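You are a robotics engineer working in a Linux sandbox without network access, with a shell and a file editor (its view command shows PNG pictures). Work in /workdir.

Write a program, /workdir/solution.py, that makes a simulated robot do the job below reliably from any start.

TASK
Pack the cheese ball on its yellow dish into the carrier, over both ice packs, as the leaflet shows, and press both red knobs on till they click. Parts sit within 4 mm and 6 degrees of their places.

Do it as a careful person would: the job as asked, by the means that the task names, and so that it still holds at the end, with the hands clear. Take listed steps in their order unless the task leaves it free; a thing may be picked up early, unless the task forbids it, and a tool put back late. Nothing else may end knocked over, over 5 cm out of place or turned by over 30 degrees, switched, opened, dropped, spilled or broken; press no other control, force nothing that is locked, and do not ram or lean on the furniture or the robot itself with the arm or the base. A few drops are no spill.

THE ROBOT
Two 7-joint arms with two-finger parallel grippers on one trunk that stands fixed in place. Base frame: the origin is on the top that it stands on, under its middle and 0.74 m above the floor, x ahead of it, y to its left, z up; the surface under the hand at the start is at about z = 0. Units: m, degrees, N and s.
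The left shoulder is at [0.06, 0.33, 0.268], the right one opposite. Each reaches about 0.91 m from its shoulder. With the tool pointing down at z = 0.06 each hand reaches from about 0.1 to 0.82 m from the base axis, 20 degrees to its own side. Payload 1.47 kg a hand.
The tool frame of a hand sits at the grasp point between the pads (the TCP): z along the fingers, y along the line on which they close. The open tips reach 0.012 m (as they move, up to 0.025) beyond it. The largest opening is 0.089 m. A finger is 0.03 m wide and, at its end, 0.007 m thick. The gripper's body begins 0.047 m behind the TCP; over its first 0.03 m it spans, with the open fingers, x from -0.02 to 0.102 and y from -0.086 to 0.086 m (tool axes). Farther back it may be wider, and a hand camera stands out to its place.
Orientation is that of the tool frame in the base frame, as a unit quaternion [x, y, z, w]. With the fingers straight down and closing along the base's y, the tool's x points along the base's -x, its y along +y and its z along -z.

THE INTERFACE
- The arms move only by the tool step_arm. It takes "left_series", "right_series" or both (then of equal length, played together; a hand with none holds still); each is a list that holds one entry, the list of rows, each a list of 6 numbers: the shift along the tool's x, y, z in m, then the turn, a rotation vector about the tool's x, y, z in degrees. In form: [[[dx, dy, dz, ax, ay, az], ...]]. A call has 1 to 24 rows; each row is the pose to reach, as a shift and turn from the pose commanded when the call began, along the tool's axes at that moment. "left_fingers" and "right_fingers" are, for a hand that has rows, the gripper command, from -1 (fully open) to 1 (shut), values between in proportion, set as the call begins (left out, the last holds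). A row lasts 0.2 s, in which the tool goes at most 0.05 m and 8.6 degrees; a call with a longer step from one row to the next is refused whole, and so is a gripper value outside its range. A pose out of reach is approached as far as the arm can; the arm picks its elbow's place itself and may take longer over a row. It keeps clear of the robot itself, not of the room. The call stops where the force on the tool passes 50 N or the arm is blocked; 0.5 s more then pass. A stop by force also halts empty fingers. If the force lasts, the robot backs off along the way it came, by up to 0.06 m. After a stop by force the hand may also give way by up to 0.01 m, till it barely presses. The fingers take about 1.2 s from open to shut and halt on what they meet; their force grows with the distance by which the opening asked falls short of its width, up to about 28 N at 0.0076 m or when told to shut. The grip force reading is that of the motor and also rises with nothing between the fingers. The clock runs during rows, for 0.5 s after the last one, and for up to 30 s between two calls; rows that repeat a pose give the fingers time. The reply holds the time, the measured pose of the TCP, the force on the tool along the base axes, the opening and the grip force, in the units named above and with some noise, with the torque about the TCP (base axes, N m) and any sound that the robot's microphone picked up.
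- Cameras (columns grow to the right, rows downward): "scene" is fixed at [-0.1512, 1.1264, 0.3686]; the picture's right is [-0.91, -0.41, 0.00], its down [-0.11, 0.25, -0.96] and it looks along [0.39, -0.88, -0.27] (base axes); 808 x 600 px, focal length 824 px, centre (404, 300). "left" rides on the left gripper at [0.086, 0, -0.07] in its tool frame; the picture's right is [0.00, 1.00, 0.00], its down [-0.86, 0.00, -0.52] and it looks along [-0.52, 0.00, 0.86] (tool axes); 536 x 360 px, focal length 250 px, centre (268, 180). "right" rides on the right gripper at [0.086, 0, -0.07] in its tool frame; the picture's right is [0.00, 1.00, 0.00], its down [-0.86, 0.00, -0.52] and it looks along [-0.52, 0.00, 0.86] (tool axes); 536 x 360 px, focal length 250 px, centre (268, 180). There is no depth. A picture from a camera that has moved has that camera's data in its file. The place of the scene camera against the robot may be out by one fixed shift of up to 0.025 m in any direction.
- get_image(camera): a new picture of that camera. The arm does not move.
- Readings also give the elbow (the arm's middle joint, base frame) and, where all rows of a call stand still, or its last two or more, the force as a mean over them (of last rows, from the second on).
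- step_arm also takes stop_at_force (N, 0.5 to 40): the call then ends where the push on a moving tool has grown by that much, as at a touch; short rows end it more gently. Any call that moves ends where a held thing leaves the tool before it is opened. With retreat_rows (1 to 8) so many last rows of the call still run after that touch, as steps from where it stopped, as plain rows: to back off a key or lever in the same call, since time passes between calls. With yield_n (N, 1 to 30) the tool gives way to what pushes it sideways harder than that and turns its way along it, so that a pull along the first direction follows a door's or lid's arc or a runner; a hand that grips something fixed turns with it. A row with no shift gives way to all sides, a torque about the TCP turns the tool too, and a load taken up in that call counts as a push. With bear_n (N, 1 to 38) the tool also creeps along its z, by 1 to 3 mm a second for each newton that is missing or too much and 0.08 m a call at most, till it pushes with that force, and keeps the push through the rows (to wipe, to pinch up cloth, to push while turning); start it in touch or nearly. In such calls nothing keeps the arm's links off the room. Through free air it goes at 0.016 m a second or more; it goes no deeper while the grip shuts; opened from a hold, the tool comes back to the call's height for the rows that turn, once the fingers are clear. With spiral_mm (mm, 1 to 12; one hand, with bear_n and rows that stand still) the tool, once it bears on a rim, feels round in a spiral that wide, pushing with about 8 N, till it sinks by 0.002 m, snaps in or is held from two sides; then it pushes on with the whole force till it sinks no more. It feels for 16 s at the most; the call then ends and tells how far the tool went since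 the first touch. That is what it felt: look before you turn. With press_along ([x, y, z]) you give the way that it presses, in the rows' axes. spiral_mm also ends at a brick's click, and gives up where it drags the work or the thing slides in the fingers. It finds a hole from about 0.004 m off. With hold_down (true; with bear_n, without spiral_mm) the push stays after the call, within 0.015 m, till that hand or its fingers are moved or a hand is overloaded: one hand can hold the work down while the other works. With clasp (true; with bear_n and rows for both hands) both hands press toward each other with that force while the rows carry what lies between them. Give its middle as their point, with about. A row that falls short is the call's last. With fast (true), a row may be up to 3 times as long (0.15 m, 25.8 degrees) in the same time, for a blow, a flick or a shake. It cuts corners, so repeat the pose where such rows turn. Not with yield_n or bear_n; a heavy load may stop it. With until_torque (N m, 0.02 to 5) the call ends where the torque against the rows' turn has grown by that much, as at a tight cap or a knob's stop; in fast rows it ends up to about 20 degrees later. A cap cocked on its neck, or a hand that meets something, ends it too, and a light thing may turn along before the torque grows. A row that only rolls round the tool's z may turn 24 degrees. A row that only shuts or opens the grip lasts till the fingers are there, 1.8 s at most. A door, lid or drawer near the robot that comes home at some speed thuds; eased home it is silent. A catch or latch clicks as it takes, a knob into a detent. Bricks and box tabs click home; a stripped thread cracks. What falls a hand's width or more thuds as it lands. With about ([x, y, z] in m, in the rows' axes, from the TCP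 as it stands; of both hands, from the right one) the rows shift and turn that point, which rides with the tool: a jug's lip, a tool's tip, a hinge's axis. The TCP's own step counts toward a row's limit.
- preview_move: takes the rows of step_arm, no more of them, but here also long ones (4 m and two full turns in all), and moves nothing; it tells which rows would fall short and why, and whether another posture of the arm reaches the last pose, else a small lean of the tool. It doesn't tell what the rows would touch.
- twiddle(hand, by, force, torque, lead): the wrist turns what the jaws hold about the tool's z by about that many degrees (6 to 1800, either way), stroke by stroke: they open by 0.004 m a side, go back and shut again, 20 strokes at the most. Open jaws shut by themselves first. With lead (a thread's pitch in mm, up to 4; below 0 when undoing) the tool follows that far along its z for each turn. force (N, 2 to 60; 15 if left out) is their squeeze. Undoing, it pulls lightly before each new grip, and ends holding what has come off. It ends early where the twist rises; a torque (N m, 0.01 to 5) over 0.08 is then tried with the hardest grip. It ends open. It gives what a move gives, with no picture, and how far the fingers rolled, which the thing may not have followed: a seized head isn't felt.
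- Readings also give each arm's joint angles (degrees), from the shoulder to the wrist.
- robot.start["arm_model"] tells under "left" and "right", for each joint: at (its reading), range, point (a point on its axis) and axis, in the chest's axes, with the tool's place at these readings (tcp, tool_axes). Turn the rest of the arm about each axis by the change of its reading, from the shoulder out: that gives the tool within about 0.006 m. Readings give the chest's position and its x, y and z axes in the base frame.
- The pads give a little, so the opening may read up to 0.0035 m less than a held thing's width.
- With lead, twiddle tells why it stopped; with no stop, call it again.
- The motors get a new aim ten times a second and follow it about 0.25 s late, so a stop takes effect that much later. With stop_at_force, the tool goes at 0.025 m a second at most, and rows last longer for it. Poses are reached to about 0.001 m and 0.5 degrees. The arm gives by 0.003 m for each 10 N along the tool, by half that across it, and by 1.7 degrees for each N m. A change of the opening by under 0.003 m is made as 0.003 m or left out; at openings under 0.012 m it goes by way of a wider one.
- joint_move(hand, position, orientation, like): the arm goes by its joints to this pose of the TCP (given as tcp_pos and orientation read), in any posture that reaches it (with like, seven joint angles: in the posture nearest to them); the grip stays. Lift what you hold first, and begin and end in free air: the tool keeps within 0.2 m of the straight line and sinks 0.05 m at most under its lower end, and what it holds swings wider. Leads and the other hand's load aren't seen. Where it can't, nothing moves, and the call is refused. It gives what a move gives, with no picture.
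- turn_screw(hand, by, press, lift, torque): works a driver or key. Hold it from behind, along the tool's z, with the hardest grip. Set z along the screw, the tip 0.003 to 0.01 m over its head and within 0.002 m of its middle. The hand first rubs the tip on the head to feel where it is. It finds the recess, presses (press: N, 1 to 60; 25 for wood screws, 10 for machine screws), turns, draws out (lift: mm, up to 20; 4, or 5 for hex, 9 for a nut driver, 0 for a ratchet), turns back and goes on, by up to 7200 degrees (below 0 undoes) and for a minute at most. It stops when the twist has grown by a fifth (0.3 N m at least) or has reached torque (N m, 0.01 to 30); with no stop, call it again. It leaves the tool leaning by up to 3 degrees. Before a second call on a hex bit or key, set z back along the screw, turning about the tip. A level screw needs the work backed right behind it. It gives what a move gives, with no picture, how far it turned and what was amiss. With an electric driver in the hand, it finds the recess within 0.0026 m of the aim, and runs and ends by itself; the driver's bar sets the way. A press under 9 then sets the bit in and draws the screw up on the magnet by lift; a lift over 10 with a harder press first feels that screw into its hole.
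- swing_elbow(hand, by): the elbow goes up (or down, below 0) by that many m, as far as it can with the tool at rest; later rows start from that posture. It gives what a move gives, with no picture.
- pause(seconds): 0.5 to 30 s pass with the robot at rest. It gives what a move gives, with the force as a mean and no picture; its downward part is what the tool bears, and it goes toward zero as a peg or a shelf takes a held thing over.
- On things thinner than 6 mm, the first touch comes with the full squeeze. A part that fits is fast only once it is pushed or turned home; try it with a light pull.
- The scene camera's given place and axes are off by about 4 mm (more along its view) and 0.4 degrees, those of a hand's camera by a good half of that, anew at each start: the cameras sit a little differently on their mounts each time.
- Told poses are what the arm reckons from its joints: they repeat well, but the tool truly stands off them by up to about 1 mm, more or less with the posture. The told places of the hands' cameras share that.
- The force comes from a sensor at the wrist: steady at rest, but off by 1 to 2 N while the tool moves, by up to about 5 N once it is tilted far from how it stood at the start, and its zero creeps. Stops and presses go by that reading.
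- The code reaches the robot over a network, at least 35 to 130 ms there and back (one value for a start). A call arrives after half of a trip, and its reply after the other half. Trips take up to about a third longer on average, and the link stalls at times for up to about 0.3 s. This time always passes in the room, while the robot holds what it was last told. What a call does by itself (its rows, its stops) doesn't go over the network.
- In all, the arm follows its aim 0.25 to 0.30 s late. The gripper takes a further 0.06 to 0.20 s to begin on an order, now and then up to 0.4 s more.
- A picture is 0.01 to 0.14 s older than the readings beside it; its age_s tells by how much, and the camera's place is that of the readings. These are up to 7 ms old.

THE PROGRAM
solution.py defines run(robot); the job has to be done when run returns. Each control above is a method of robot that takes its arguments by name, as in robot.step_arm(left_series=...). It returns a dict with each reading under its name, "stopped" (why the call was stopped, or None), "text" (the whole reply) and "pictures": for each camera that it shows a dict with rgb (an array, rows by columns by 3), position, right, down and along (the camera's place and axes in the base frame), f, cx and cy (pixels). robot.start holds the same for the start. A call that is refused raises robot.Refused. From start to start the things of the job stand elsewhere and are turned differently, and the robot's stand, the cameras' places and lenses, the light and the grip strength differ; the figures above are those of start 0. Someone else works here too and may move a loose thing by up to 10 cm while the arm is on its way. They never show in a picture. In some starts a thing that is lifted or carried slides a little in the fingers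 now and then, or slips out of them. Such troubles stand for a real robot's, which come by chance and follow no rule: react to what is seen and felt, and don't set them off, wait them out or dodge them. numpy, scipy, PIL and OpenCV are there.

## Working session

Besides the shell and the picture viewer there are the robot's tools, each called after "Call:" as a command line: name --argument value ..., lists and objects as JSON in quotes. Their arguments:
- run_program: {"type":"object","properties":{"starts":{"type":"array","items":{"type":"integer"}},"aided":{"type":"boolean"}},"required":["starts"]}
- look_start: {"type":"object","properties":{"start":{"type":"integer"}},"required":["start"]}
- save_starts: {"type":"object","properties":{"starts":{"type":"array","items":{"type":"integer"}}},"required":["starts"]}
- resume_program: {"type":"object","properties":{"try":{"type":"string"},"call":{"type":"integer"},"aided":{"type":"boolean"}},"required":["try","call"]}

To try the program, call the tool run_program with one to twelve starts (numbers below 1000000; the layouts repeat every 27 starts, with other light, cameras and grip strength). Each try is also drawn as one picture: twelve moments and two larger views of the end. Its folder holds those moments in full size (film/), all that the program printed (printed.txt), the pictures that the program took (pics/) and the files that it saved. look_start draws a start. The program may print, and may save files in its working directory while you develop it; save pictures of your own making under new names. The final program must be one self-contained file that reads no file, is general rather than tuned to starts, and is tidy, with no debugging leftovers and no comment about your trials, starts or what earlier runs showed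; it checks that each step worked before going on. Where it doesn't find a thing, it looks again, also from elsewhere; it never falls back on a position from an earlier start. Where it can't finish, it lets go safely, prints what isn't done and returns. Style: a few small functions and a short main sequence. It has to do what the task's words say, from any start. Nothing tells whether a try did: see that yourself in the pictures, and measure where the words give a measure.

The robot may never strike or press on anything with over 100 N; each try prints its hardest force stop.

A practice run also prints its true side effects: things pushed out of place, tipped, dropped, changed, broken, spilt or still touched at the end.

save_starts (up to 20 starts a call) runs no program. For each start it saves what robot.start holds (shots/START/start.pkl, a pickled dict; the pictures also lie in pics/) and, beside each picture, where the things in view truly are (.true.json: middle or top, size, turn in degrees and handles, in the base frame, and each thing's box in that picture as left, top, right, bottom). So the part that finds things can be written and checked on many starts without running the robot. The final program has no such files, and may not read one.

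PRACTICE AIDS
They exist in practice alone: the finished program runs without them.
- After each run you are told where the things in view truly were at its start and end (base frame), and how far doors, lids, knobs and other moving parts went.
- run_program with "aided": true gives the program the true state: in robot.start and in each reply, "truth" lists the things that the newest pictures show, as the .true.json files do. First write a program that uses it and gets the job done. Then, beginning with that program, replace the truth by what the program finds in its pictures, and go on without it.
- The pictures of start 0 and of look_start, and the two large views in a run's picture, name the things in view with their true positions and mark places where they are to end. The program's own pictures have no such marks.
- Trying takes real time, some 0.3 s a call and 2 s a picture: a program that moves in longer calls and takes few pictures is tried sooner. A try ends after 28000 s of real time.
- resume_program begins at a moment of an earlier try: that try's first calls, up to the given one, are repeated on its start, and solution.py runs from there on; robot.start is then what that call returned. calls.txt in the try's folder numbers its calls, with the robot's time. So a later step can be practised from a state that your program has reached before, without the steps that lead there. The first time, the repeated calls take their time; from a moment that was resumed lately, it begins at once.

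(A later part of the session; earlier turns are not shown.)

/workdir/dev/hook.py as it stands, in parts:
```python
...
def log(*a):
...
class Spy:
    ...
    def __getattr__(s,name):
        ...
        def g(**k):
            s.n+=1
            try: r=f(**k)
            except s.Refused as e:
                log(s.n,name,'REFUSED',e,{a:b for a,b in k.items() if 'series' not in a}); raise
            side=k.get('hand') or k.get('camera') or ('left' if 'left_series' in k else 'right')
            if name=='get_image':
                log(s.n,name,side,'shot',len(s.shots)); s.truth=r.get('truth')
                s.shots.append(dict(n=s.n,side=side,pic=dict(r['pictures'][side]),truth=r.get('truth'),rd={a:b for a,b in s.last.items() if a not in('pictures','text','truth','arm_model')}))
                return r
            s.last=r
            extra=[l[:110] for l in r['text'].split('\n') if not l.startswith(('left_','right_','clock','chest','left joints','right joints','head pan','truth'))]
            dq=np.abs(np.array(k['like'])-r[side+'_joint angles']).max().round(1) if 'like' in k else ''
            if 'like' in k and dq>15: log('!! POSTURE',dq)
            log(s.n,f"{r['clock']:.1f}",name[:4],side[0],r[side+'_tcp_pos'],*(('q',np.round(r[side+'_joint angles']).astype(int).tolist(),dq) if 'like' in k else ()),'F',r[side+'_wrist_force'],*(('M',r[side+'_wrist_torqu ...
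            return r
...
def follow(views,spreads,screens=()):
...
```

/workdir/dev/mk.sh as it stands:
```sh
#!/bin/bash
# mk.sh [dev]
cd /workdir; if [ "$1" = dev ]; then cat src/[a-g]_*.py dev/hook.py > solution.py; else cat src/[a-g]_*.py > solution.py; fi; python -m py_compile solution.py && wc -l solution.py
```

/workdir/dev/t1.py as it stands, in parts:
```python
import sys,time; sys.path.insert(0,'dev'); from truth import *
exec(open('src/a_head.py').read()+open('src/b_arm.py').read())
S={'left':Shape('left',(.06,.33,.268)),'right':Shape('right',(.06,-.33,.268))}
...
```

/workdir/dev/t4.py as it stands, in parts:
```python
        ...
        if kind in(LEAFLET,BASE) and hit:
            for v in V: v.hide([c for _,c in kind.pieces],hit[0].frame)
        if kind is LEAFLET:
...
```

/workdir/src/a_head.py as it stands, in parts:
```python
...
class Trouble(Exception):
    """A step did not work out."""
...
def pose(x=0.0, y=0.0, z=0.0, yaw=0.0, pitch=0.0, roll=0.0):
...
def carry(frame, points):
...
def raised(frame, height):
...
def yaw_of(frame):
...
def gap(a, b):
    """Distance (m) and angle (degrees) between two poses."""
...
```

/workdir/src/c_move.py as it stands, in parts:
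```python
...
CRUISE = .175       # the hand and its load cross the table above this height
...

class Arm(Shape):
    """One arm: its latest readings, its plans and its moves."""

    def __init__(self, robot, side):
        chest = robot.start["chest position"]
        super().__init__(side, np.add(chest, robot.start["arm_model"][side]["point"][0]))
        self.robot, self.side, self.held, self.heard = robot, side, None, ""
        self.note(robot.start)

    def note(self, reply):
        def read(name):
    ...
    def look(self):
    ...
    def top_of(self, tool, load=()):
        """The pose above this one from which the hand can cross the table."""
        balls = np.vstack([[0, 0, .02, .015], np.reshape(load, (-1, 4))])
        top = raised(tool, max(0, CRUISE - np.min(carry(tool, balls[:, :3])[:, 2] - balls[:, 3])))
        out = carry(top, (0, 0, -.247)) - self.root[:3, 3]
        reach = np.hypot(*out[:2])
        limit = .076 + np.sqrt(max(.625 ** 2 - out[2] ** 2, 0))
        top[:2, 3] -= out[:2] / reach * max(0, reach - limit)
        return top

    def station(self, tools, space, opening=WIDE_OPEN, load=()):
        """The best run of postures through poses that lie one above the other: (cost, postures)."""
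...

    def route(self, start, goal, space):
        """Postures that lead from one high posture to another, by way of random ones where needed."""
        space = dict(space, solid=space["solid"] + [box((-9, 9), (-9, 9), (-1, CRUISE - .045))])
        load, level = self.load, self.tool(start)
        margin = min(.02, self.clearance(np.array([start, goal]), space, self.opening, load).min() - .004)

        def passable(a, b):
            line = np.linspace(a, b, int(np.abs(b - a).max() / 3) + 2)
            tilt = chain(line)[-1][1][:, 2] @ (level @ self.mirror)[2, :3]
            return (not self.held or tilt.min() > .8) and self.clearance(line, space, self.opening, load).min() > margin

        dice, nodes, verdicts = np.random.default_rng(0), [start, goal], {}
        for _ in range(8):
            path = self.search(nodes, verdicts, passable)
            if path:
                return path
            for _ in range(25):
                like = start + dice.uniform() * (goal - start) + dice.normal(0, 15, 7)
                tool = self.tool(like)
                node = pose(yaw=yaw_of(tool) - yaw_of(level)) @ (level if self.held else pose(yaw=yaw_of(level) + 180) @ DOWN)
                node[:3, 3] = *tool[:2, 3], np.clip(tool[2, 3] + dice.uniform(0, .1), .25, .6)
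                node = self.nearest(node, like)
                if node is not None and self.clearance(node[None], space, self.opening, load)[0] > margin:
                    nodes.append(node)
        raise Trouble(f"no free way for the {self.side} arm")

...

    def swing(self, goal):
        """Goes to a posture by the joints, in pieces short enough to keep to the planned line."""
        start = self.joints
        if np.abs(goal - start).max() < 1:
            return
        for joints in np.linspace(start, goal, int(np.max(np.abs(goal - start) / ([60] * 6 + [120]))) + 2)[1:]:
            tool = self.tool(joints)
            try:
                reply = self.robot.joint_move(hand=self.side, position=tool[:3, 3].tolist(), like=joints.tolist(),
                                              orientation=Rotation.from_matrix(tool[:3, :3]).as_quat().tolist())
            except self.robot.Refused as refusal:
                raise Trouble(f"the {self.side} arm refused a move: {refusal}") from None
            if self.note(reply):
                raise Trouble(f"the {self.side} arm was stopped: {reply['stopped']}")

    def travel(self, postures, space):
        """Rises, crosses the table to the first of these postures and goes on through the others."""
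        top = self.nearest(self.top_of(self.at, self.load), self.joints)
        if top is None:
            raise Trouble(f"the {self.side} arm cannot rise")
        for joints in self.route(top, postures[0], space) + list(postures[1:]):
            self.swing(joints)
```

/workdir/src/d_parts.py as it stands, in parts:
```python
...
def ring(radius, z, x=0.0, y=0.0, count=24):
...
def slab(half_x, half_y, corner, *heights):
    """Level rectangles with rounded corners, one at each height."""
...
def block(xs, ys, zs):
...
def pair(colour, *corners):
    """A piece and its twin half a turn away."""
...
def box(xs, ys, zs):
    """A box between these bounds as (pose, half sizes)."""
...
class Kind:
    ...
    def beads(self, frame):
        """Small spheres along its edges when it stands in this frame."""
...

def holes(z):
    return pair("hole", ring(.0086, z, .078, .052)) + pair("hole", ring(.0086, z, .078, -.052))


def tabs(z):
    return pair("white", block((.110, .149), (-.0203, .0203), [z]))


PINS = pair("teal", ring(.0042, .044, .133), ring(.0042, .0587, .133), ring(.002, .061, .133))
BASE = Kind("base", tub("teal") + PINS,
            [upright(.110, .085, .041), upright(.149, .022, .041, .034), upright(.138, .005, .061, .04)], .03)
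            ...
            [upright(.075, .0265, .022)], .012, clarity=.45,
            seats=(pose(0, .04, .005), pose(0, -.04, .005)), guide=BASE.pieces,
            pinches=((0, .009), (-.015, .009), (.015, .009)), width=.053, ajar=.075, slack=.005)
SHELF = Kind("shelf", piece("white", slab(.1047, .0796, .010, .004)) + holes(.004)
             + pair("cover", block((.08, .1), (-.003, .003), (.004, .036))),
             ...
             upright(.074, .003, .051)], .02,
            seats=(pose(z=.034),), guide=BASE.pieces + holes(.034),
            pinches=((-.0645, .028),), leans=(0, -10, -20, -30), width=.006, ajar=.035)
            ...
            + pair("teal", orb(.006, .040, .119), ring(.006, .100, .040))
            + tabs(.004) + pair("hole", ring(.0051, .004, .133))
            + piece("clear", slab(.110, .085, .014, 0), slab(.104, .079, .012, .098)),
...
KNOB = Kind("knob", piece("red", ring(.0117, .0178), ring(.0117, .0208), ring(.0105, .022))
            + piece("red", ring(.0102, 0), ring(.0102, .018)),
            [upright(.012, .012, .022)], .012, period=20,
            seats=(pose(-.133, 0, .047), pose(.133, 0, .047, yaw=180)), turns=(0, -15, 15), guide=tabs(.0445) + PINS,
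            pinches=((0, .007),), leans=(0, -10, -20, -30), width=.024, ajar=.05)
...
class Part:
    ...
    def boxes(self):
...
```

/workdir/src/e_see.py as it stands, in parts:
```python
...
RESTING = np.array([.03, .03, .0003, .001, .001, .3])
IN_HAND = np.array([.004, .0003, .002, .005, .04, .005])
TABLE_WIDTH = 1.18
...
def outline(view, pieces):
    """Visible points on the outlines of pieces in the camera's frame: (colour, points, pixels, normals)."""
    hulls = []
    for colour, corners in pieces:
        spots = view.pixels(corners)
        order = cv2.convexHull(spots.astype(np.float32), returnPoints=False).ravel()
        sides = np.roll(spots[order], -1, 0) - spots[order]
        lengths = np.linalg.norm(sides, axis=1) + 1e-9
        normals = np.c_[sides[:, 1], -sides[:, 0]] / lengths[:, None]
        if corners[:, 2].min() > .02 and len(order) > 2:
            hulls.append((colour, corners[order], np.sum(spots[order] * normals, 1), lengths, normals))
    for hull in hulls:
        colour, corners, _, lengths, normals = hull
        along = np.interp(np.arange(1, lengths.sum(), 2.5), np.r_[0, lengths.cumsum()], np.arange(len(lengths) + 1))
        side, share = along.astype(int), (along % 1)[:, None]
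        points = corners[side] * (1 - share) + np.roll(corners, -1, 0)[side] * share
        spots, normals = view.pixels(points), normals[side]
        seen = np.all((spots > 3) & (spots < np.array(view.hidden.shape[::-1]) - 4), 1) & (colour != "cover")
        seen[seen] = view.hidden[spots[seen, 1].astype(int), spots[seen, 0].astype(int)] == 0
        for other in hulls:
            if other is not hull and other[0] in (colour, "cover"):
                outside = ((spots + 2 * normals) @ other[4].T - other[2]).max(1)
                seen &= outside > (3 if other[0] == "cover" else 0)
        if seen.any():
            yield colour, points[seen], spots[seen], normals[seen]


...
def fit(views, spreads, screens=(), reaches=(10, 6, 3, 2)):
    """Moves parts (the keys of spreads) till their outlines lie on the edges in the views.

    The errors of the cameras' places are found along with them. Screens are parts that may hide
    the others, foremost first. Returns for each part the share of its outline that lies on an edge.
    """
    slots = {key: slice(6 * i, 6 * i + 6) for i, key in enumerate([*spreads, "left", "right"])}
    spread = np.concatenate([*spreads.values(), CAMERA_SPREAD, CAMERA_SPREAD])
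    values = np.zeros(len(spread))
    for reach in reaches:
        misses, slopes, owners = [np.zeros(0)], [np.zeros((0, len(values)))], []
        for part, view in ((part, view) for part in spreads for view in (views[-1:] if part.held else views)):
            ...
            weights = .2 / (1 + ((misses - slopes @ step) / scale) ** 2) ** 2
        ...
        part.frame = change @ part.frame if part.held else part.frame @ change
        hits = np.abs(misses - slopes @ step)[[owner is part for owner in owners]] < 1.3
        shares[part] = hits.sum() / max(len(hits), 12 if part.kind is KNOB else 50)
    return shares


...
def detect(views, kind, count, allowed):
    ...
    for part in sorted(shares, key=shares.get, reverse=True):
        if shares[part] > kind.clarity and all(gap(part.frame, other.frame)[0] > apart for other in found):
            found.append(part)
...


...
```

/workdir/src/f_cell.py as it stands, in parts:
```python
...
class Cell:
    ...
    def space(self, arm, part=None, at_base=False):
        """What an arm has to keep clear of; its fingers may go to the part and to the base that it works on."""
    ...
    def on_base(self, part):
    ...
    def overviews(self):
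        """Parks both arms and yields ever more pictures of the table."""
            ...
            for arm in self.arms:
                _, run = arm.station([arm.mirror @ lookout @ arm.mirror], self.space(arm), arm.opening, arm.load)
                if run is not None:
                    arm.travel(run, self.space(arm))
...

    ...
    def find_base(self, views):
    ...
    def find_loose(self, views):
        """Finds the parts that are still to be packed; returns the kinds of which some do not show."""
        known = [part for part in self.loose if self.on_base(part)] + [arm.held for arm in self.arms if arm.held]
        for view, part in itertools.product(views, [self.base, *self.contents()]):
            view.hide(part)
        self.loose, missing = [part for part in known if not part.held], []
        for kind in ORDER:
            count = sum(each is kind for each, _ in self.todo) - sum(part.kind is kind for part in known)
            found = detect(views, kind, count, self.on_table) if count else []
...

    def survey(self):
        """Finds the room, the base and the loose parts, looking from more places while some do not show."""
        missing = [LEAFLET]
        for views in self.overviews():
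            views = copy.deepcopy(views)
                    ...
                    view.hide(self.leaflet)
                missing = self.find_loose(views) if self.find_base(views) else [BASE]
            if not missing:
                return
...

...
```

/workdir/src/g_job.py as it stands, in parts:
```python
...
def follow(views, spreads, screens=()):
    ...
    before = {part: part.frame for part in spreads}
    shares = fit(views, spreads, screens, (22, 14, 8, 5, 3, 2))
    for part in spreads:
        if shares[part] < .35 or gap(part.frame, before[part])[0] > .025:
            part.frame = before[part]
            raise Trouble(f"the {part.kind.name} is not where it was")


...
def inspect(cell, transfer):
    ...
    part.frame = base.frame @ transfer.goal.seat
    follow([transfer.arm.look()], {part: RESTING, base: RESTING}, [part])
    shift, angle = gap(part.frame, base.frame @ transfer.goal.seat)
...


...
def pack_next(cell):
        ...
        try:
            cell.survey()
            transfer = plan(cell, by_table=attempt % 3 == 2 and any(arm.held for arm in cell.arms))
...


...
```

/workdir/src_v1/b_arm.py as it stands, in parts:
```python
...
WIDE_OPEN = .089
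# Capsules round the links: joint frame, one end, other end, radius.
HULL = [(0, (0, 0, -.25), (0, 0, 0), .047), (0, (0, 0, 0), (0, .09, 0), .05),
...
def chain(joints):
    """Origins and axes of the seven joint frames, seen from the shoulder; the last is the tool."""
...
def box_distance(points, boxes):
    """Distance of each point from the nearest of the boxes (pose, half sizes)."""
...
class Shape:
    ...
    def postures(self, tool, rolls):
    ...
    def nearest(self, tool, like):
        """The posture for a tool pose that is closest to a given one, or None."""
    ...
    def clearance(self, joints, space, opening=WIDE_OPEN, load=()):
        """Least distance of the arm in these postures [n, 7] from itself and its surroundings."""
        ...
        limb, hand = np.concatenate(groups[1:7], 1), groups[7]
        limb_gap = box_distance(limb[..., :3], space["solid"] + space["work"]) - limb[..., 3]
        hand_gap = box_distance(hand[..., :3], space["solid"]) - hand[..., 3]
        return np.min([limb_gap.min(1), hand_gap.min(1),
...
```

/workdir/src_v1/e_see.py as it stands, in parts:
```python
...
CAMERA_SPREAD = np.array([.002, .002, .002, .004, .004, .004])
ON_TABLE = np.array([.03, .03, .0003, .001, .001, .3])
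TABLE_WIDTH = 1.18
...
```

View /workdir/dev/m.png

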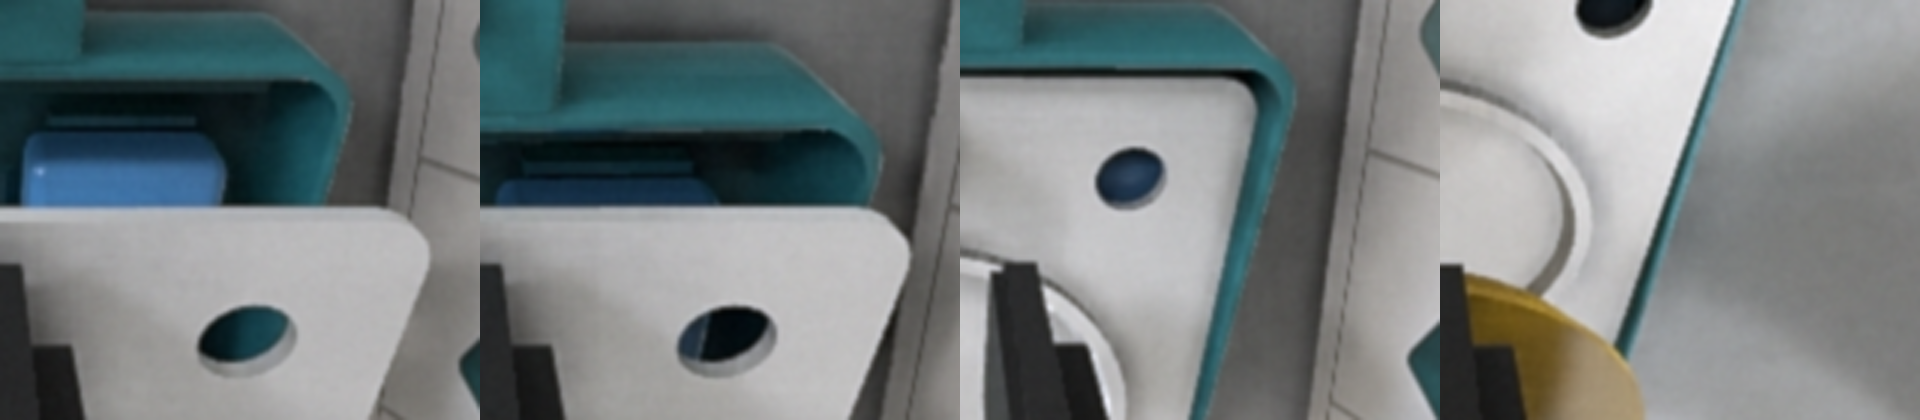

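```bash
cd /workdir; python - <<'E'
def sub(p,*pairs):
    s=open(p).read()
    for a,b in zip(pairs[::2],pairs[1::2]):
        assert s.count(a)==1,(p,a,s.count(a)); s=s.replace(a,b)
    open(p,'w').write(s)
sub('src/d_parts.py',
'''def holes(z):
    return pair("hole", ring(.0086, z, .078, .052)) + pair("hole", ring(.0086, z, .078, -.052))
''','''def holes(radius, x, y):
    return pair("hole", ring(radius, 0, x, y), ring(radius, .004, x, y))
''',
'block((.110, .149), (-.0203, .0203), [z])','block((.110, .149), (-.0203, .0203), (z, z + .004))',
'slab(.1047, .0796, .010, .004)) + holes(.004)','slab(.1047, .0796, .010, 0, .004))\n             + holes(.0086, .078, .052) + holes(.0086, .078, -.052)',
'guide=BASE.pieces + holes(.034)','guide=BASE.pieces',
'+ tabs(.004) + pair("hole", ring(.0051, .004, .133))','+ tabs(0) + holes(.0051, .133, 0)',
'guide=tabs(.0445) + PINS','guide=tabs(.0405) + PINS')
sub('src/e_see.py',
'''        sides = np.roll(spots[order], -1, 0) - spots[order]
''','''        if colour == "hole":        # one sees through it only where its two rims overlap
            order = (order + len(corners) // 2) % len(corners)
        sides = np.roll(spots[order], -1, 0) - spots[order]
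''',
'''        hits = np.abs(misses - slopes @ step)[[owner is part for owner in owners]] < 1.3
        shares[part] = hits.sum() / max(len(hits), 12 if part.kind is KNOB else 50)
''','''        own = np.array([owner is part for owner in owners], bool)
        hits = np.abs(misses - slopes @ step)[own] < 1.3
        ends = np.argmax(np.abs(slopes[own, slots[part]][:, :2]), 1) == 0
        shares[part] = min(hits[side].sum() / max(side.sum(), 5 if part.kind is KNOB else 16) for side in (ends, ~ends))
''',
'''Returns for each part the share of its outline that lies on an edge.
''','''Returns for each part the share of its outline that lies on an edge,
    along its ends or along its sides, whichever is less.
''',
'''IN_HAND =''','''ASKEW = np.array([.01, .01, .003, .03, .03, .1])
IN_HAND =''')
sub('src/b_arm.py',
'''        limb_gap = box_distance(limb[..., :3], space["solid"] + space["work"]) - limb[..., 3]
''','''        sway = np.concatenate([np.full(group.shape[1], SWAY[j]) for j, group in enumerate(groups[1:7])])
        limb_gap = box_distance(limb[..., :3], space["solid"] + space["work"]) - limb[..., 3] - sway
''',
'''# Capsules round''','''# How far the links from the upper arm to the hand may stand off the posture that was asked for.
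SWAY = (.005, .02, .02, .01, .005, 0)
# Capsules round''')
sub('src/c_move.py',
'''        top = raised(tool, max(0, CRUISE - np.min(carry(tool, balls[:, :3])[:, 2] - balls[:, 3])))
''','''        rise = CRUISE - np.min(carry(tool, balls[:, :3])[:, 2] - balls[:, 3])
        if rise < .005:
            return tool
        top = raised(tool, rise)
''',
'''        margin = min(.02, self.clearance(np.array([start, goal]), space, self.opening, load).min() - .004)
''','''        ends = np.array([start, goal])
        tight = self.clearance(ends, space, self.opening, load) - .004

        def roomy(postures):
            needed = np.min(tight + .0005 * np.abs(postures[:, None] - ends).max(2), 1)
            return np.all(self.clearance(postures, space, self.opening, load) > np.minimum(needed, .02))
''',
'''self.clearance(line, space, self.opening, load).min() > margin''','roomy(line)',
'''self.clearance(node[None], space, self.opening, load)[0] > margin''','roomy(node[None])',
'''        top = self.nearest(self.top_of(self.at, self.load), self.joints)
''','''        top = self.top_of(self.at, self.load)
        top = self.joints if top is self.at else self.nearest(top, self.joints)
''')
s=open('src/c_move.py').read()
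old=s[s.index('    def swing('):s.index('    def travel(')]
sub('src/c_move.py',old,'''    def turn_to(self, joints):
        tool = self.tool(joints)
        try:
            return self.note(self.robot.joint_move(
                hand=self.side, position=tool[:3, 3].tolist(), like=joints.tolist(),
                orientation=Rotation.from_matrix(tool[:3, :3]).as_quat().tolist()))
        except self.robot.Refused as refusal:
            raise Trouble(f"the {self.side} arm refused a move: {refusal}") from None

    def swing(self, goal):
        """Goes to a posture by the joints, in pieces short enough to keep to the planned line."""
        way = np.abs(goal - self.joints)
        if way.max() < 1 or (way.max() < 12 and gap(self.at, self.tool(goal))[0] < .003):
            return
        for joints in np.linspace(self.joints, goal, int(np.max(way / ([60] * 6 + [120]))) + 2)[1:]:
            before = self.joints
            stopped = self.turn_to(joints)
            if stopped:
                self.turn_to(before)
                raise Trouble(f"the {self.side} arm was {stopped}")

''')
sub('src/f_cell.py',
'''                missing = self.find_loose(views) if self.find_base(views) else [BASE]
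''','''                if not self.find_base(views):
                    missing = [BASE]
                else:
                    missing = [] if any(arm.held for arm in self.arms) else self.find_loose(views)
''',
'''        known = [part for part in self.loose if self.on_base(part)] + [arm.held for arm in self.arms if arm.held]
''','',
'''        self.loose, missing = [part for part in known if not part.held], []
''','''        self.loose, missing = [part for part in self.loose if self.on_base(part)], []
''',
'for part in known)','for part in self.loose)',
'''                _, run = arm.station([arm.mirror @ lookout @ arm.mirror], self.space(arm), arm.opening, arm.load)
                if run is not None:''','''                cost, run = arm.station([arm.mirror @ lookout @ arm.mirror], self.space(arm), arm.opening, arm.load)
                if cost < 1:''')
sub('src/g_job.py',
'''    shares = fit(views, spreads, screens, (22, 14, 8, 5, 3, 2))
    for part in spreads:
        if shares[part] < .35 or gap(part.frame, before[part])[0] > .025:
            part.frame = before[part]
            raise Trouble(f"the {part.kind.name} is not where it was")
''','''    shares = fit(views[-1:], spreads, screens, (22, 14, 8, 5, 3, 2))
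    for part in spreads:
        if shares[part] < .3 or gap(part.frame, before[part])[0] > .025:
            part.frame = before[part]
            raise Trouble(f"the {part.kind.name} is not where it was")
    if len(views) > 1:
        fit(views, spreads, screens, (4, 3, 2))
''',
'follow([transfer.arm.look()], {part: RESTING, base: RESTING}, [part])','follow([transfer.arm.look()], {part: ASKEW, base: RESTING}, [part])')
sub('dev/hook.py',
"            if 'like' in k and dq>15: log('!! POSTURE',dq)\n",
"""            if 'like' in k:
                e=[chain(np.array(q,float))[3][0] for q in (k['like'],r[side+'_joint angles'])]; dq=f"{dq} de {1000*np.linalg.norm(e[0]-e[1]):.0f}"
""",
"extra=[l[:110] for l in r['text'].split('\\n') if not l.startswith((","extra=[l[:110] for l in r['text'].split('\\n') if not l.startswith(('hardest','stops so',")
E
cat > dev/ed.py <<'E'
def sub(p,*pairs):
    s=open(p).read()
    for a,b in zip(pairs[::2],pairs[1::2]):
        assert s.count(a)==1,(p,a,s.count(a)); s=s.replace(a,b)
    open(p,'w').write(s)
def between(p,a,b):
    s=open(p).read(); i=s.index(a); return s[i:s.index(b,i)] if b else s[i:]
E
sed -i 's/ON_TABLE/RESTING/; s/v.hide(\[c for _,c in kind.pieces\],hit\[0\].frame)/v.hide(hit[0])/' dev/t4.py
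(python dev/t4.py > /tmp/a.txt 2>&1 & python dev/t6.py 0 1 2 4 6 7 9 11 12 13 14 16 22 23 24 > /tmp/b.txt 2>&1; wait); cat /tmp/a.txt /tmp/b.txt
```

```text
leaflet miss [] rank [27] maxerr [5.667 0.917] 
  worst true [(0.72, 8.0), (0.73, 4.0), (0.75, 7.0), (0.76, 2.0)] 
  best false [(0.35, 9.0, 0.102, 0.0), (0.38, 2.0, 0.101, 0.0), (0.38, 7.0, 0.111, 0.0), (0.42, 25.0, 0.114, 0.0)]
base miss [] rank [27] maxerr [5.552 0.652] 
  worst true [(0.84, 11.0), (0.87, 6.0), (0.88, 2.0), (0.92, 8.0)] 
  best false [(0.22, 15.0, 0.037, 90.0), (0.24, 16.0, 0.034, 90.0), (0.24, 20.0, 0.034, 90.0), (0.25, 20.0, 0.032, 90.0)]
ice pack miss [] rank [27 27] maxerr [11.06   4.264] 
  worst true [(0.5, 4.0), (0.5, 22.0), (0.5, 24.0), (0.53, 11.0)] 
  best false [(0.3, 0.0, 0.067, 89.0), (0.31, 9.0, 0.071, 90.0), (0.31, 26.0, 0.065, 88.0), (0.38, 10.0, 0.074, 82.0)]
dish miss [] rank [27] maxerr [7.016 0.879] 
  worst true [(0.67, 11.0), (0.83, 10.0), (0.83, 15.0), (0.84, 18.0)] 
  best false [(0.18, 24.0, 0.098, 10.0), (0.21, 14.0, 0.103, 9.0), (0.24, 12.0, 0.001, 72.0), (0.61, 17.0, 0.002, 39.0)]
dome miss [] rank [27] maxerr [5.429 0.732] 
  worst true [(0.5, 9.0), (0.53, 4.0), (0.6, 21.0), (0.6, 22.0)] 
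  best false [(0.18, 12.0, 0.043, 89.0), (0.2, 0.0, 0.037, 89.0), (0.21, 0.0, 0.034, 89.0), (0.24, 10.0, 0.035, 89.0)]
knob miss [] rank [27 27] maxerr [10.502  0.   ] 
  worst true [(0.62, 11.0), (0.64, 11.0), (0.73, 3.0), (0.75, 23.0)] 
  best false []
shelf miss [] rank [27] maxerr [7.386 0.733] 
  worst true [(0.61, 11.0), (0.9, 22.0), (0.95, 21.0), (0.96, 3.0)] 
  best false [(0.54, 23.0, 0.036, 90.0), (0.57, 25.0, 0.037, 90.0), (0.58, 14.0, 0.034, 89.0), (0.6, 6.0, 0.037, 90.0)]
[[ 0.736  0.732  0.692  0.736  0.732  0.732  0.736  0.74   0.74   0.732  0.74   0.732  0.74   0.736  0.736  0.736  0.736  0.736  0.732  0.736  0.74   0.732  0.74   0.736  0.732  0.732  0.736]
 [-0.492 -0.488 -0.74  -0.788 -0.492 -0.592 -0.788 -0.688 -0.688 -0.496 -0.792 -0.792 -0.544 -0.692 -0.692 -0.692 -0.492 -0.588 -0.692 -0.692 -0.588 -0.792 -0.488 -0.492 -0.544 -0.692 -0.792]
 [ 0.688  0.692  0.44   0.392  0.688  0.588  0.392  0.492  0.492  0.684  0.388  0.388  0.636  0.488  0.488  0.488  0.688  0.592  0.488  0.488  0.592  0.388  0.692  0.688  0.636  0.488  0.388]]
51.21357011795044
0 pack:r-0/0.8/0 pack:l-10/1.2/-1 helf:r-0/0.3/-1 dish:l-10/1.0/-1 dome:l-0/0.1/-1 knob:l-10/0.7/-1 !!! no free way for the right arm 10s
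1 pack:r-0/0.5/-1 pack:l10/1.7/-1 helf:l-0/0.1/0 dish:l-10/0.6/-1 dome:l-0/0.0/-1 knob:r-10/0.7/1 knob:l-10/0.9/-1 7s
2 pack:r-0/0.7/-1 pack:l30/4.9/0 helf:r-0/0.3/-1 dish:r-10/0.7/-1 dome:l-0/0.1/-1 knob:r-10/1.6/-1 knob>T:r-30/1.7/-1 knob:l-10/0.8/-1 9s
4 pack:r-0/0.6/0 pack:l10/1.2/-1 helf:l-0/0.1/-1 dish:l-10/0.6/-1 dome:l-0/0.0/-1 knob:l-10/0.8/0 knob:r-10/2.9/1 7s
6 pack:l-0/0.6/-1 pack:r-10/0.9/-1 helf:r-0/0.0/1 dish:r-0/0.9/-1 dome:l-0/0.1/0 knob:r-10/0.7/-1 knob:l-0/3.0/1 6s
7 pack:r-0/0.6/-1 pack:l-10/2.8/-1 helf:r-0/0.0/-1 dish:r-10/0.9/-1 dome:l-0/0.1/-1 knob:r-10/0.7/-1 knob:r-10/0.8/-1 6s
9 pack:r-0/0.5/-1 pack:r10/1.0/0 helf:r-0/0.1/0 dish:l-10/0.6/-1 dome:l-0/0.0/-1 knob:l-10/0.7/-1 knob:l-10/0.8/0 6s
11 pack:l-0/0.5/-1 pack:r-0/0.5/-1 helf:r-0/0.5/-1 dish:r-10/0.6/-1 dome:r-0/0.3/-1 knob:r-10/2.5/-1 knob:r-0/3.4/-1 6s
12 pack:r-0/1.0/0 pack:l-0/1.1/-1 helf:l-0/0.1/0 dish:l-10/0.9/-1 dome:l-10/0.4/0 knob:l-10/0.7/0 knob:l-10/1.1/-1 9s
13 pack:r-0/0.5/-1 pack:r-0/0.6/-1 helf:r-0/0.1/-1 dish:l-10/0.8/0 dome:l-0/0.1/-1 knob:r-10/1.6/-1 knob:r-20/2.1/-1 6s
14 pack:r-0/0.5/-1 pack:l20/1.7/-1 helf:r-0/0.1/0 dish:l-10/0.6/-1 dome:l-0/0.0/-1 knob:r-10/0.7/-1 knob:r-20/1.3/-1 7s
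16 pack:r-0/0.5/-1 pack:l-10/1.4/-1 helf:r-0/0.1/-1 dish:l-10/1.0/-1 dome:l-0/0.0/-1 knob:l-10/0.7/-1 knob:l-10/0.7/-1 8s
22 pack:r-0/0.5/0 pack:l-10/1.3/-1 helf:l-0/0.1/0 dish:l-0/1.5/-1 dome:l-0/0.1/0 knob:l-10/0.9/-1 knob:l-10/1.5/-1 8s
23 pack:r-0/0.5/-1 pack:l-10/1.1/-1 helf:l-0/0.0/-1 dish:l-10/0.6/-1 dome:l-0/0.1/0 knob:l-10/0.8/0 knob:l-20/1.0/-1 7s
24 pack:r-0/0.8/-1 pack:l20/1.9/-1 helf:r-0/0.1/-1 dish:l-10/0.7/-1 dome:l-0/0.0/-1 knob:l-10/0.7/-1 knob:r-10/1.3/-1 8s
```

```bash
cd /workdir; python - <<'E'
import sys,re; sys.path.insert(0,'dev'); from ed import *
old=between('src/c_move.py','    def route(','    def turn_to(')
sub('src/c_move.py',old,'''    def waypoint(self, like, level, dice):
        """A random high posture near a given one; a held part stays as level as it is in the pose level."""
        like = like + dice.normal(0, 15, 7)
        tool = self.tool(like)
        place = pose(*tool[:2, 3], np.clip(tool[2, 3] + dice.uniform(0, .1), .25, .6), yaw_of(tool))
        tilt = pose(yaw=-yaw_of(level)) @ level if self.held else pose(roll=180)
        place[:3, :3] = place[:3, :3] @ tilt[:3, :3]
        return self.nearest(place, like)

    def route(self, start, goal, space):
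        """Postures that lead from one high posture to another, by way of random ones where needed."""
        space = dict(space, solid=space["solid"] + [box((-9, 9), (-9, 9), (-1, CRUISE - .045))])
        ends, load, level = np.array([start, goal]), self.load, self.tool(start)
        tight = self.clearance(ends, space, self.opening, load) - .004

        def passable(a, b):
            line = np.linspace(a, b, int(np.abs(b - a).max() / 3) + 2)
            if self.held and np.min(chain(line)[-1][1][:, 2] @ (level @ self.mirror)[2, :3]) < .8:
                return False
            needed = np.min(tight + margin / 40 * np.abs(line[:, None] - ends).max(2), 1)
            return np.all(self.clearance(line, space, self.opening, load) > np.minimum(needed, margin))

        dice, nodes = np.random.default_rng(0), [start, goal]
        for margin in (.02, .01, 0):
            verdicts = {}
            for _ in range(4):
                path = shortest(nodes, passable, verdicts)
                if path:
                    return path
                more = [self.waypoint(start + share * (goal - start), level, dice) for share in dice.random(20)]
                nodes += [node for node in more if node is not None and passable(node, node)]
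        raise Trouble(f"there is no free way for the {self.side} arm")

''',
'''class Arm(Shape):''','''def shortest(nodes, passable, verdicts):
    """The shortest chain of nodes from the first to the second; links are tested only when needed."""
    def length(i, j):
        return np.linalg.norm(nodes[i] - nodes[j])
    queue, done = [(0.0, 0.0, [0])], set()
    while queue:
        _, cost, path = heapq.heappop(queue)
        link, last = tuple(path[-2:]), path[-1]
        if last in done:
            continue
        if len(link) == 2 and link not in verdicts:
            verdicts[link] = passable(nodes[link[0]], nodes[last])
        if not verdicts.get(link, True):
            continue
        if last == 1:
            return [nodes[i] for i in path]
        done.add(last)
        for other in set(range(len(nodes))) - done:
            total = cost + length(last, other) + 20
            heapq.heappush(queue, (total + length(other, 1), total, path + [other]))
    return None


class Arm(Shape):''')
s=open('src/d_parts.py').read()
s=re.sub(r', clarity=\.\d+','',s); s=re.sub(r'    clarity: float.*\n','',s); open('src/d_parts.py','w').write(s)
sub('src/e_see.py','shares[part] > kind.clarity','shares[part] > .42')
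sub('src/f_cell.py','''    def survey(self):''','''    def survey(self, thorough=False):''','for views in self.overviews():','for views in itertools.islice(self.overviews(), thorough, None):')
sub('src/g_job.py','cell.survey()','cell.survey(thorough=attempt > 2)')
sub('dev/t6.py',"    n=[0]\n","""    n=[0]
    import os
    if os.environ.get('JIG'):
        rg=np.random.default_rng(k+int(os.environ['JIG']))
        for p in cell.loose+[cell.base]:
            for _ in range(30):
                an=rg.uniform(0,6.28); r=rg.uniform(.05,.1); f=pose(r*np.cos(an),r*np.sin(an))@p.frame@pose(yaw=rg.uniform(-20,20))
                b=p.kind.beads(f); obs=cell.room+[x for q in cell.loose+[cell.base] if q is not p for x in q.boxes()]
                if box_distance(b[:,:3],obs).min()>.015 and b[:,0].min()>-.03 and min(np.hypot(b[:,0]-x,b[:,1]-y).min() for x,y in((.06,.33),(.06,-.33),(0,0)))>.08: p.frame=f; break
""")
E
(python dev/t6.py 0 1 4 9 16 22 23 > /tmp/a.txt 2>&1; JIG=100 python dev/t6.py $(seq 0 9) >> /tmp/a.txt 2>&1 ) & JIG=100 python dev/t6.py $(seq 10 26) > /tmp/b.txt 2>&1; wait; cat /tmp/a.txt /tmp/b.txt
```

```text
0 pack:r-0/0.8/0 pack:l-10/1.2/-1 helf:r-0/0.3/-1 dish:l-10/1.0/-1 dome:l-0/0.1/-1 knob:l-10/0.7/-1 knob:r-20/1.6/1 10s
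1 pack:r-0/0.5/-1 pack:l10/1.7/-1 helf:l-0/0.1/0 dish:l-10/0.6/-1 dome:l-0/0.0/-1 knob:r-10/0.7/1 knob:l-10/0.9/-1 7s
4 pack:r-0/0.6/0 pack:l10/1.2/-1 helf:l-0/0.1/-1 dish:l-10/0.6/-1 dome:l-0/0.0/-1 knob:l-10/0.8/0 knob:r-10/2.9/1 7s
9 pack:r-0/0.5/-1 pack:r10/1.0/0 helf:r-0/0.1/0 dish:l-10/0.6/-1 dome:l-0/0.0/-1 knob:l-10/0.7/-1 knob:l-10/0.8/0 7s
16 pack:r-0/0.5/-1 pack:l-10/1.4/-1 helf:r-0/0.1/-1 dish:l-10/1.0/-1 dome:l-0/0.0/-1 knob:l-10/0.7/-1 knob:l-10/0.7/-1 8s
22 pack:r-0/0.5/0 pack:l-10/1.3/-1 helf:l-0/0.1/0 dish:l-0/1.5/-1 dome:l-0/0.1/0 knob:l-10/0.9/-1 knob:l-10/1.5/-1 9s
23 pack:r-0/0.5/-1 pack:l-10/1.1/-1 helf:l-0/0.0/-1 dish:l-10/0.6/-1 dome:l-0/0.1/0 knob:l-10/0.8/0 knob:l-20/1.0/-1 7s
0 pack:l-0/0.8/-1 pack:r-0/1.2/0 helf:l-0/0.2/-1 dish:l-10/0.6/-1 dome:l-0/0.1/-1 knob:r-10/0.7/-1 knob:r-20/1.2/1 9s
1 pack:r-0/0.7/-1 pack:l20/2.3/0 helf:l-0/0.1/0 dish:l-10/0.6/-1 dome:l-0/0.0/-1 knob:l-10/0.7/-1 knob:l-20/1.0/-1 8s
2 pack:r-0/0.8/-1 pack:r-10/1.5/-1 helf:r-0/0.1/-1 dish:r-10/0.6/-1 dome:l-0/0.1/-1 knob:r-10/0.8/-1 knob:r-30/2.2/-1 7s
3 pack:r-0/0.7/-1 pack:l-10/2.3/0 helf:r10/0.6/-1 dish:l-20/1.0/3 dome:r-0/0.1/-1 knob:r-10/0.7/-1 knob:r-10/1.5/-1 8s
4 pack:r-0/0.9/0 pack:l20/2.1/0 helf:r-0/0.1/-1 dish:l-10/0.6/-1 dome:l-0/0.0/0 knob:l-10/0.8/-1 knob:r-10/2.1/1 8s
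5 pack:r-0/0.7/-1 pack:l-0/0.7/-1 helf:l-0/0.4/0 dish:r-10/0.7/-1 dome:l-0/0.0/-1 knob:r-10/0.7/-1 knob:r-20/1.2/0 6s
6 pack:l-0/0.5/-1 pack:r40/5.5/-1 helf:r10/0.5/-1 dish:r-10/0.8/-1 dome:l-0/0.3/0 knob:r-20/0.9/-1 knob>T:r-10/0.5/-1 knob:l-10/0.8/-1 7s
7 pack:l-0/0.6/-1 pack:r-0/0.7/-1 helf:r-0/0.4/1 dish:l-0/1.0/0 dome:l-0/0.1/1 knob:r-10/0.7/-1 knob:r-10/1.6/0 8s
8 pack:r-0/0.5/-1 pack:r-0/0.9/-1 helf:r-10/0.5/-1 dish:r-10/0.7/-1 dome:l-0/0.1/-1 knob:r-10/0.7/-1 knob:l-20/1.6/-1 8s
9 pack:l-10/1.9/-1 pack:r-10/3.2/-1 helf:r-0/0.8/2 dish:l-10/0.6/-1 dome:l-0/0.0/-1 knob:l-10/0.7/0 knob:l-20/1.1/-1 8s
10 pack:r-0/0.5/-1 pack:l-0/0.6/-1 helf:r-0/0.1/-1 dish:r-10/0.6/-1 dome:l-10/0.5/0 knob:r-10/0.9/-1 knob:r-20/1.1/-1 7s
11 pack:r-0/0.7/-1 pack:r-0/1.0/-1 helf:r-0/0.3/1 dish:r-10/0.6/-1 dome:r-0/0.1/-1 knob:r-20/0.8/-1 knob:r-10/1.3/-1 9s
12 pack:r-0/0.5/0 pack:l-10/1.7/-1 helf:l-0/0.1/-1 dish:r-0/1.0/-1 dome:l-0/0.0/0 knob:l-10/0.8/-1 knob:l-20/0.9/0 7s
13 pack:l-0/0.7/-1 pack:r-10/1.8/-1 helf:r-0/0.0/-1 dish:l-10/1.2/1 dome:l-0/0.1/-1 knob:r-10/0.8/-1 knob:r-30/2.0/0 6s
14 pack:l-0/0.6/-1 pack:r-0/0.7/-1 helf:r10/0.5/-1 dish:l-10/0.7/-1 dome:l-10/0.6/-1 knob:r-10/0.7/-1 knob:r-20/1.0/-1 7s
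15 pack:r-0/0.5/-1 pack:r-0/0.6/-1 helf:r-0/0.0/-1 dish:l-10/0.6/-1 dome:l-10/0.5/-1 knob:l-10/0.8/0 knob:r-30/1.6/0 5s
16 pack:r-0/1.5/0 pack:l-10/1.6/-1 helf:l-20/1.0/1 dish:l-10/0.9/0 dome:l-0/0.0/-1 knob:l-10/0.7/-1 knob:l-10/0.7/-1 9s
17 pack:r-0/0.5/-1 pack:l-0/0.8/-1 helf:r-0/0.1/-1 dish:l-10/0.6/-1 dome:l-0/0.2/0 knob:l-10/0.8/-1 knob:l-10/1.0/-1 8s
18 pack:l-0/0.6/-1 pack:r-0/0.7/-1 helf:r-0/0.7/0 dish:r-0/1.7/0 dome:l-0/0.1/-1 knob:l-10/0.7/0 knob:r-10/1.9/-1 10s
19 pack:r-0/0.5/-1 pack:r-0/0.7/-1 helf:r-0/0.0/-1 dish:l-10/1.2/-1 dome:l-10/0.5/0 knob:r-10/0.7/-1 knob:l-10/1.3/-1 7s
20 pack:r-0/0.8/-1 pack:r10/1.0/0 helf:r-0/0.0/0 dish:r-10/0.6/-1 dome:l-0/0.1/0 knob:l-10/0.8/0 knob:r-30/1.5/0 7s
21 pack:r-0/0.6/-1 pack:l-0/1.0/0 helf:r-0/0.0/-1 dish:r-10/0.6/-1 dome:r-0/0.1/-1 knob:r-10/0.7/-1 knob:r-20/1.2/-1 6s
22 pack:r-0/0.7/-1 pack:l-10/1.6/-1 helf:l-0/0.1/1 !!! the dish cannot be brought to its place 10s
23 pack:l-0/0.7/-1 pack:r-0/0.7/-1 helf:l-0/0.1/-1 dish:l-10/0.6/0 dome:l-0/0.1/0 knob:l-10/0.7/-1 knob:l-10/0.9/-1 8s
24 pack:r-0/0.5/0 pack:l-0/0.6/-1 helf:r-0/0.1/0 dish:l-10/0.6/-1 dome:l-0/0.0/-1 knob:l-10/0.8/-1 knob:l-10/1.5/-1 9s
25 pack:l-0/0.5/-1 pack:r-0/0.9/-1 helf:r-0/0.1/0 dish:r-10/0.8/-1 dome:l-0/0.1/-1 knob:r-10/0.8/-1 knob:r-10/1.0/-1 5s
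26 pack:r-0/0.5/-1 pack:l-0/2.7/-1 helf:r-0/0.0/-1 dish:r-10/0.9/-1 dome:r-0/0.1/-1 knob:l-10/0.7/-1 knob:r-10/0.7/-1 9s
```

```bash
cd /workdir; bash dev/mk.sh dev
```

```text
1208 solution.py
```

Call:
run_program --starts '[0,1,2,3]' --aided true

```text
start 0: the program ran to its end; ended at 768 s after 541 calls; force stops 0; side effects: none; picture: runs/011_start0/film.png
truly, at the start (base frame, m): carrier base middle [0.339, 0.118, 0.031], turned 162.0 degrees; ice pack middle [0.206, 0.345, 0.011], turned -179.0 degrees; ice pack middle [0.132, 0.533, 0.011], turned 29.0 degrees; carrier shelf middle [0.495, -0.294, 0.018], turned 129.0 degrees; cheese ball dish middle [0.263, -0.138, 0.047], turned -107.0 degrees; carrier dome middle [0.48, 0.496, 0.068], turned -70.0 degrees; locking knob middle [0.43, -0.063, 0.011], turned -111.0 degrees; leaflet middle [0.646, 0.099, 0.133], turned -90.0 degrees
truly, at the end (base frame, m): carrier base middle [0.339, 0.117, 0.031], turned 162.0 degrees; ice pack middle [0.328, 0.079, 0.016], turned 162.0 degrees; ice pack middle [0.352, 0.154, 0.016], turned -18.0 degrees; carrier shelf middle [0.339, 0.118, 0.048], turned 162.0 degrees; cheese ball dish middle [0.337, 0.118, 0.081], turned -18.0 degrees; carrier dome middle [0.34, 0.117, 0.11], turned -18.0 degrees; locking knob middle [0.43, -0.063, 0.011], turned -111.0 degrees; locking knob middle [0.19, -0.357, 0.011], turned 46.0 degrees
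truly, parts that move: microwave time dial turns from 0 (shut) to 330 (open) degrees: 0 at the start, 0 to 0 on the way, 0 at the end
Trying again: the base is not where it was.
Trying again: the base is not where it was.
Trying again: the shelf is not where it was.
Trying again: the base is nowhere to be seen.
Trying again: the base is nowhere to be seen.
Trying again: the base is nowhere to be seen.
Trying again: the base is nowhere to be seen.
Trying again: the base is nowhere to be seen.
Trying again: the base is nowhere to be seen.
Trying again: the base is nowhere to be seen.
Trying again: the base is nowhere to be seen.
Giving up: the knob could not be packed. Not packed: knob, knob.

start 1: the program ran to its end; ended at 859 s after 566 calls; force stops 0; side effects: none; picture: runs/011_start1/film.png
truly, at the start (base frame, m): carrier base middle [0.402, 0.068, 0.031], turned -98.0 degrees; ice pack middle [0.204, 0.16, 0.011], turned -36.0 degrees; ice pack middle [0.203, 0.453, 0.011], turned 155.0 degrees; carrier shelf middle [0.502, -0.28, 0.018], turned -33.0 degrees; cheese ball dish middle [0.127, -0.176, 0.047], turned -175.0 degrees; carrier dome middle [0.392, 0.472, 0.068], turned -93.0 degrees; locking knob middle [0.251, -0.044, 0.011], turned 121.0 degrees; locking knob middle [0.325, -0.173, 0.011], turned -174.0 degrees; leaflet middle [0.63, 0.126, 0.133], turned -87.0 degrees
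truly, at the end (base frame, m): carrier base middle [0.403, 0.068, 0.031], turned -97.0 degrees; ice pack middle [0.443, 0.063, 0.016], turned 83.0 degrees; ice pack middle [0.364, 0.075, 0.016], turned -97.0 degrees; carrier shelf middle [0.403, 0.068, 0.048], turned -97.0 degrees; cheese ball dish middle [0.403, 0.068, 0.081], turned -97.0 degrees; carrier dome middle [0.402, 0.069, 0.11], turned 83.0 degrees; locking knob middle [0.251, -0.044, 0.011], turned 121.0 degrees; locking knob middle [0.325, -0.173, 0.011], turned -174.0 degrees
truly, parts that move: microwave time dial turns from 0 (shut) to 330 (open) degrees: 0 at the start, 0 to 0 on the way, 0 at the end
Trying again: the base is not where it was.
Trying again: the base is not where it was.
Trying again: the base is nowhere to be seen.
Trying again: the base is nowhere to be seen.
Trying again: the base is nowhere to be seen.
Trying again: the base is nowhere to be seen.
Trying again: the base is nowhere to be seen.
Trying again: the base is nowhere to be seen.
Trying again: the base is nowhere to be seen.
Trying again: the base is nowhere to be seen.
Giving up: the knob could not be packed. Not packed: knob, knob.

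start 2: the program ran to its end; ended at 845 s after 589 calls; force stops 0; side effects: none; picture: runs/011_start2/film.png
truly, at the start (base frame, m): carrier base middle [0.287, -0.138, 0.031], turned -171.0 degrees; ice pack middle [0.2, 0.087, 0.011], turned -97.0 degrees; ice pack middle [0.057, 0.151, 0.011], turned 124.0 degrees; carrier shelf middle [0.397, -0.437, 0.018], turned -86.0 degrees; cheese ball dish middle [0.237, -0.444, 0.047], turned -91.0 degrees; carrier dome middle [0.357, 0.14, 0.068], turned 87.0 degrees; locking knob middle [0.191, -0.584, 0.011], turned 14.0 degrees; locking knob middle [0.118, -0.425, 0.011], turned -20.0 degrees; leaflet middle [0.586, -0.154, 0.133], turned -90.0 degrees
truly, at the end (base frame, m): carrier base middle [0.287, -0.139, 0.031], turned -171.0 degrees; carrier shelf middle [0.288, -0.139, 0.048], turned 10.0 degrees; cheese ball dish middle [0.288, -0.139, 0.081], turned -171.0 degrees; carrier dome middle [0.286, -0.14, 0.11], turned -171.0 degrees; locking knob middle [0.191, -0.584, 0.011], turned 14.0 degrees; locking knob middle [0.118, -0.425, 0.011], turned -20.0 degrees
truly, parts that move: microwave start button slides from 0 (shut) to 2 (open) mm: -0 at the start, -0 to -0 on the way, -0 at the end; microwave stop button slides from 0 (shut) to 2 (open) mm: -0 at the start, -0 to -0 on the way, -0 at the end
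Trying again: the base is not where it was.
Trying again: the base is not where it was.
Trying again: the base is not where it was.
Trying again: the base is not where it was.
Trying again: the base is nowhere to be seen.
Trying again: the base is nowhere to be seen.
Trying again: the base is nowhere to be seen.
Trying again: the base is nowhere to be seen.
Trying again: the base is nowhere to be seen.
Trying again: the base is nowhere to be seen.
Trying again: the base is nowhere to be seen.
Trying again: the base is nowhere to be seen.
Giving up: the knob could not be packed. Not packed: knob, knob.

start 3: the program ran to its end; ended at 699 s after 460 calls; force stops 0; side effects: none; picture: runs/011_start3/film.png
truly, at the start (base frame, m): carrier base middle [0.404, -0.198, 0.031], turned -99.0 degrees; ice pack middle [0.222, -0.284, 0.011], turned -64.0 degrees; ice pack middle [0.101, 0.141, 0.011], turned 124.0 degrees; carrier shelf middle [0.529, -0.617, 0.018], turned 64.0 degrees; cheese ball dish middle [0.282, -0.46, 0.047], turned -93.0 degrees; carrier dome middle [0.408, 0.193, 0.068], turned -69.0 degrees; locking knob middle [0.118, -0.515, 0.011], turned -171.0 degrees; locking knob middle [0.233, -0.667, 0.011], turned -90.0 degrees; leaflet middle [0.638, -0.212, 0.133], turned -91.0 degrees
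truly, at the end (base frame, m): carrier base middle [0.405, -0.199, 0.031], turned -99.0 degrees; ice pack middle [0.445, -0.205, 0.016], turned -98.0 degrees; ice pack middle [0.367, -0.192, 0.016], turned 82.0 degrees; carrier shelf middle [0.406, -0.198, 0.048], turned 82.0 degrees; cheese ball dish middle [0.407, -0.198, 0.081], turned -98.0 degrees; carrier dome middle [0.404, -0.199, 0.11], turned -99.0 degrees; locking knob middle [0.118, -0.515, 0.011], turned -171.0 degrees; locking knob middle [0.233, -0.667, 0.011], turned -90.0 degrees
Trying again: the base is not where it was.
Trying again: the base is not where it was.
Trying again: the dome sits 4 mm and 2 degrees off its place.
Trying again: the base is nowhere to be seen.
Trying again: the base is nowhere to be seen.
Trying again: the base is nowhere to be seen.
Trying again: the base is nowhere to be seen.
Trying again: the base is nowhere to be seen.
Trying again: the base is nowhere to be seen.
Trying again: the base is nowhere to be seen.
Giving up: the dome could not be packed. Not packed: dome, knob, knob.
```

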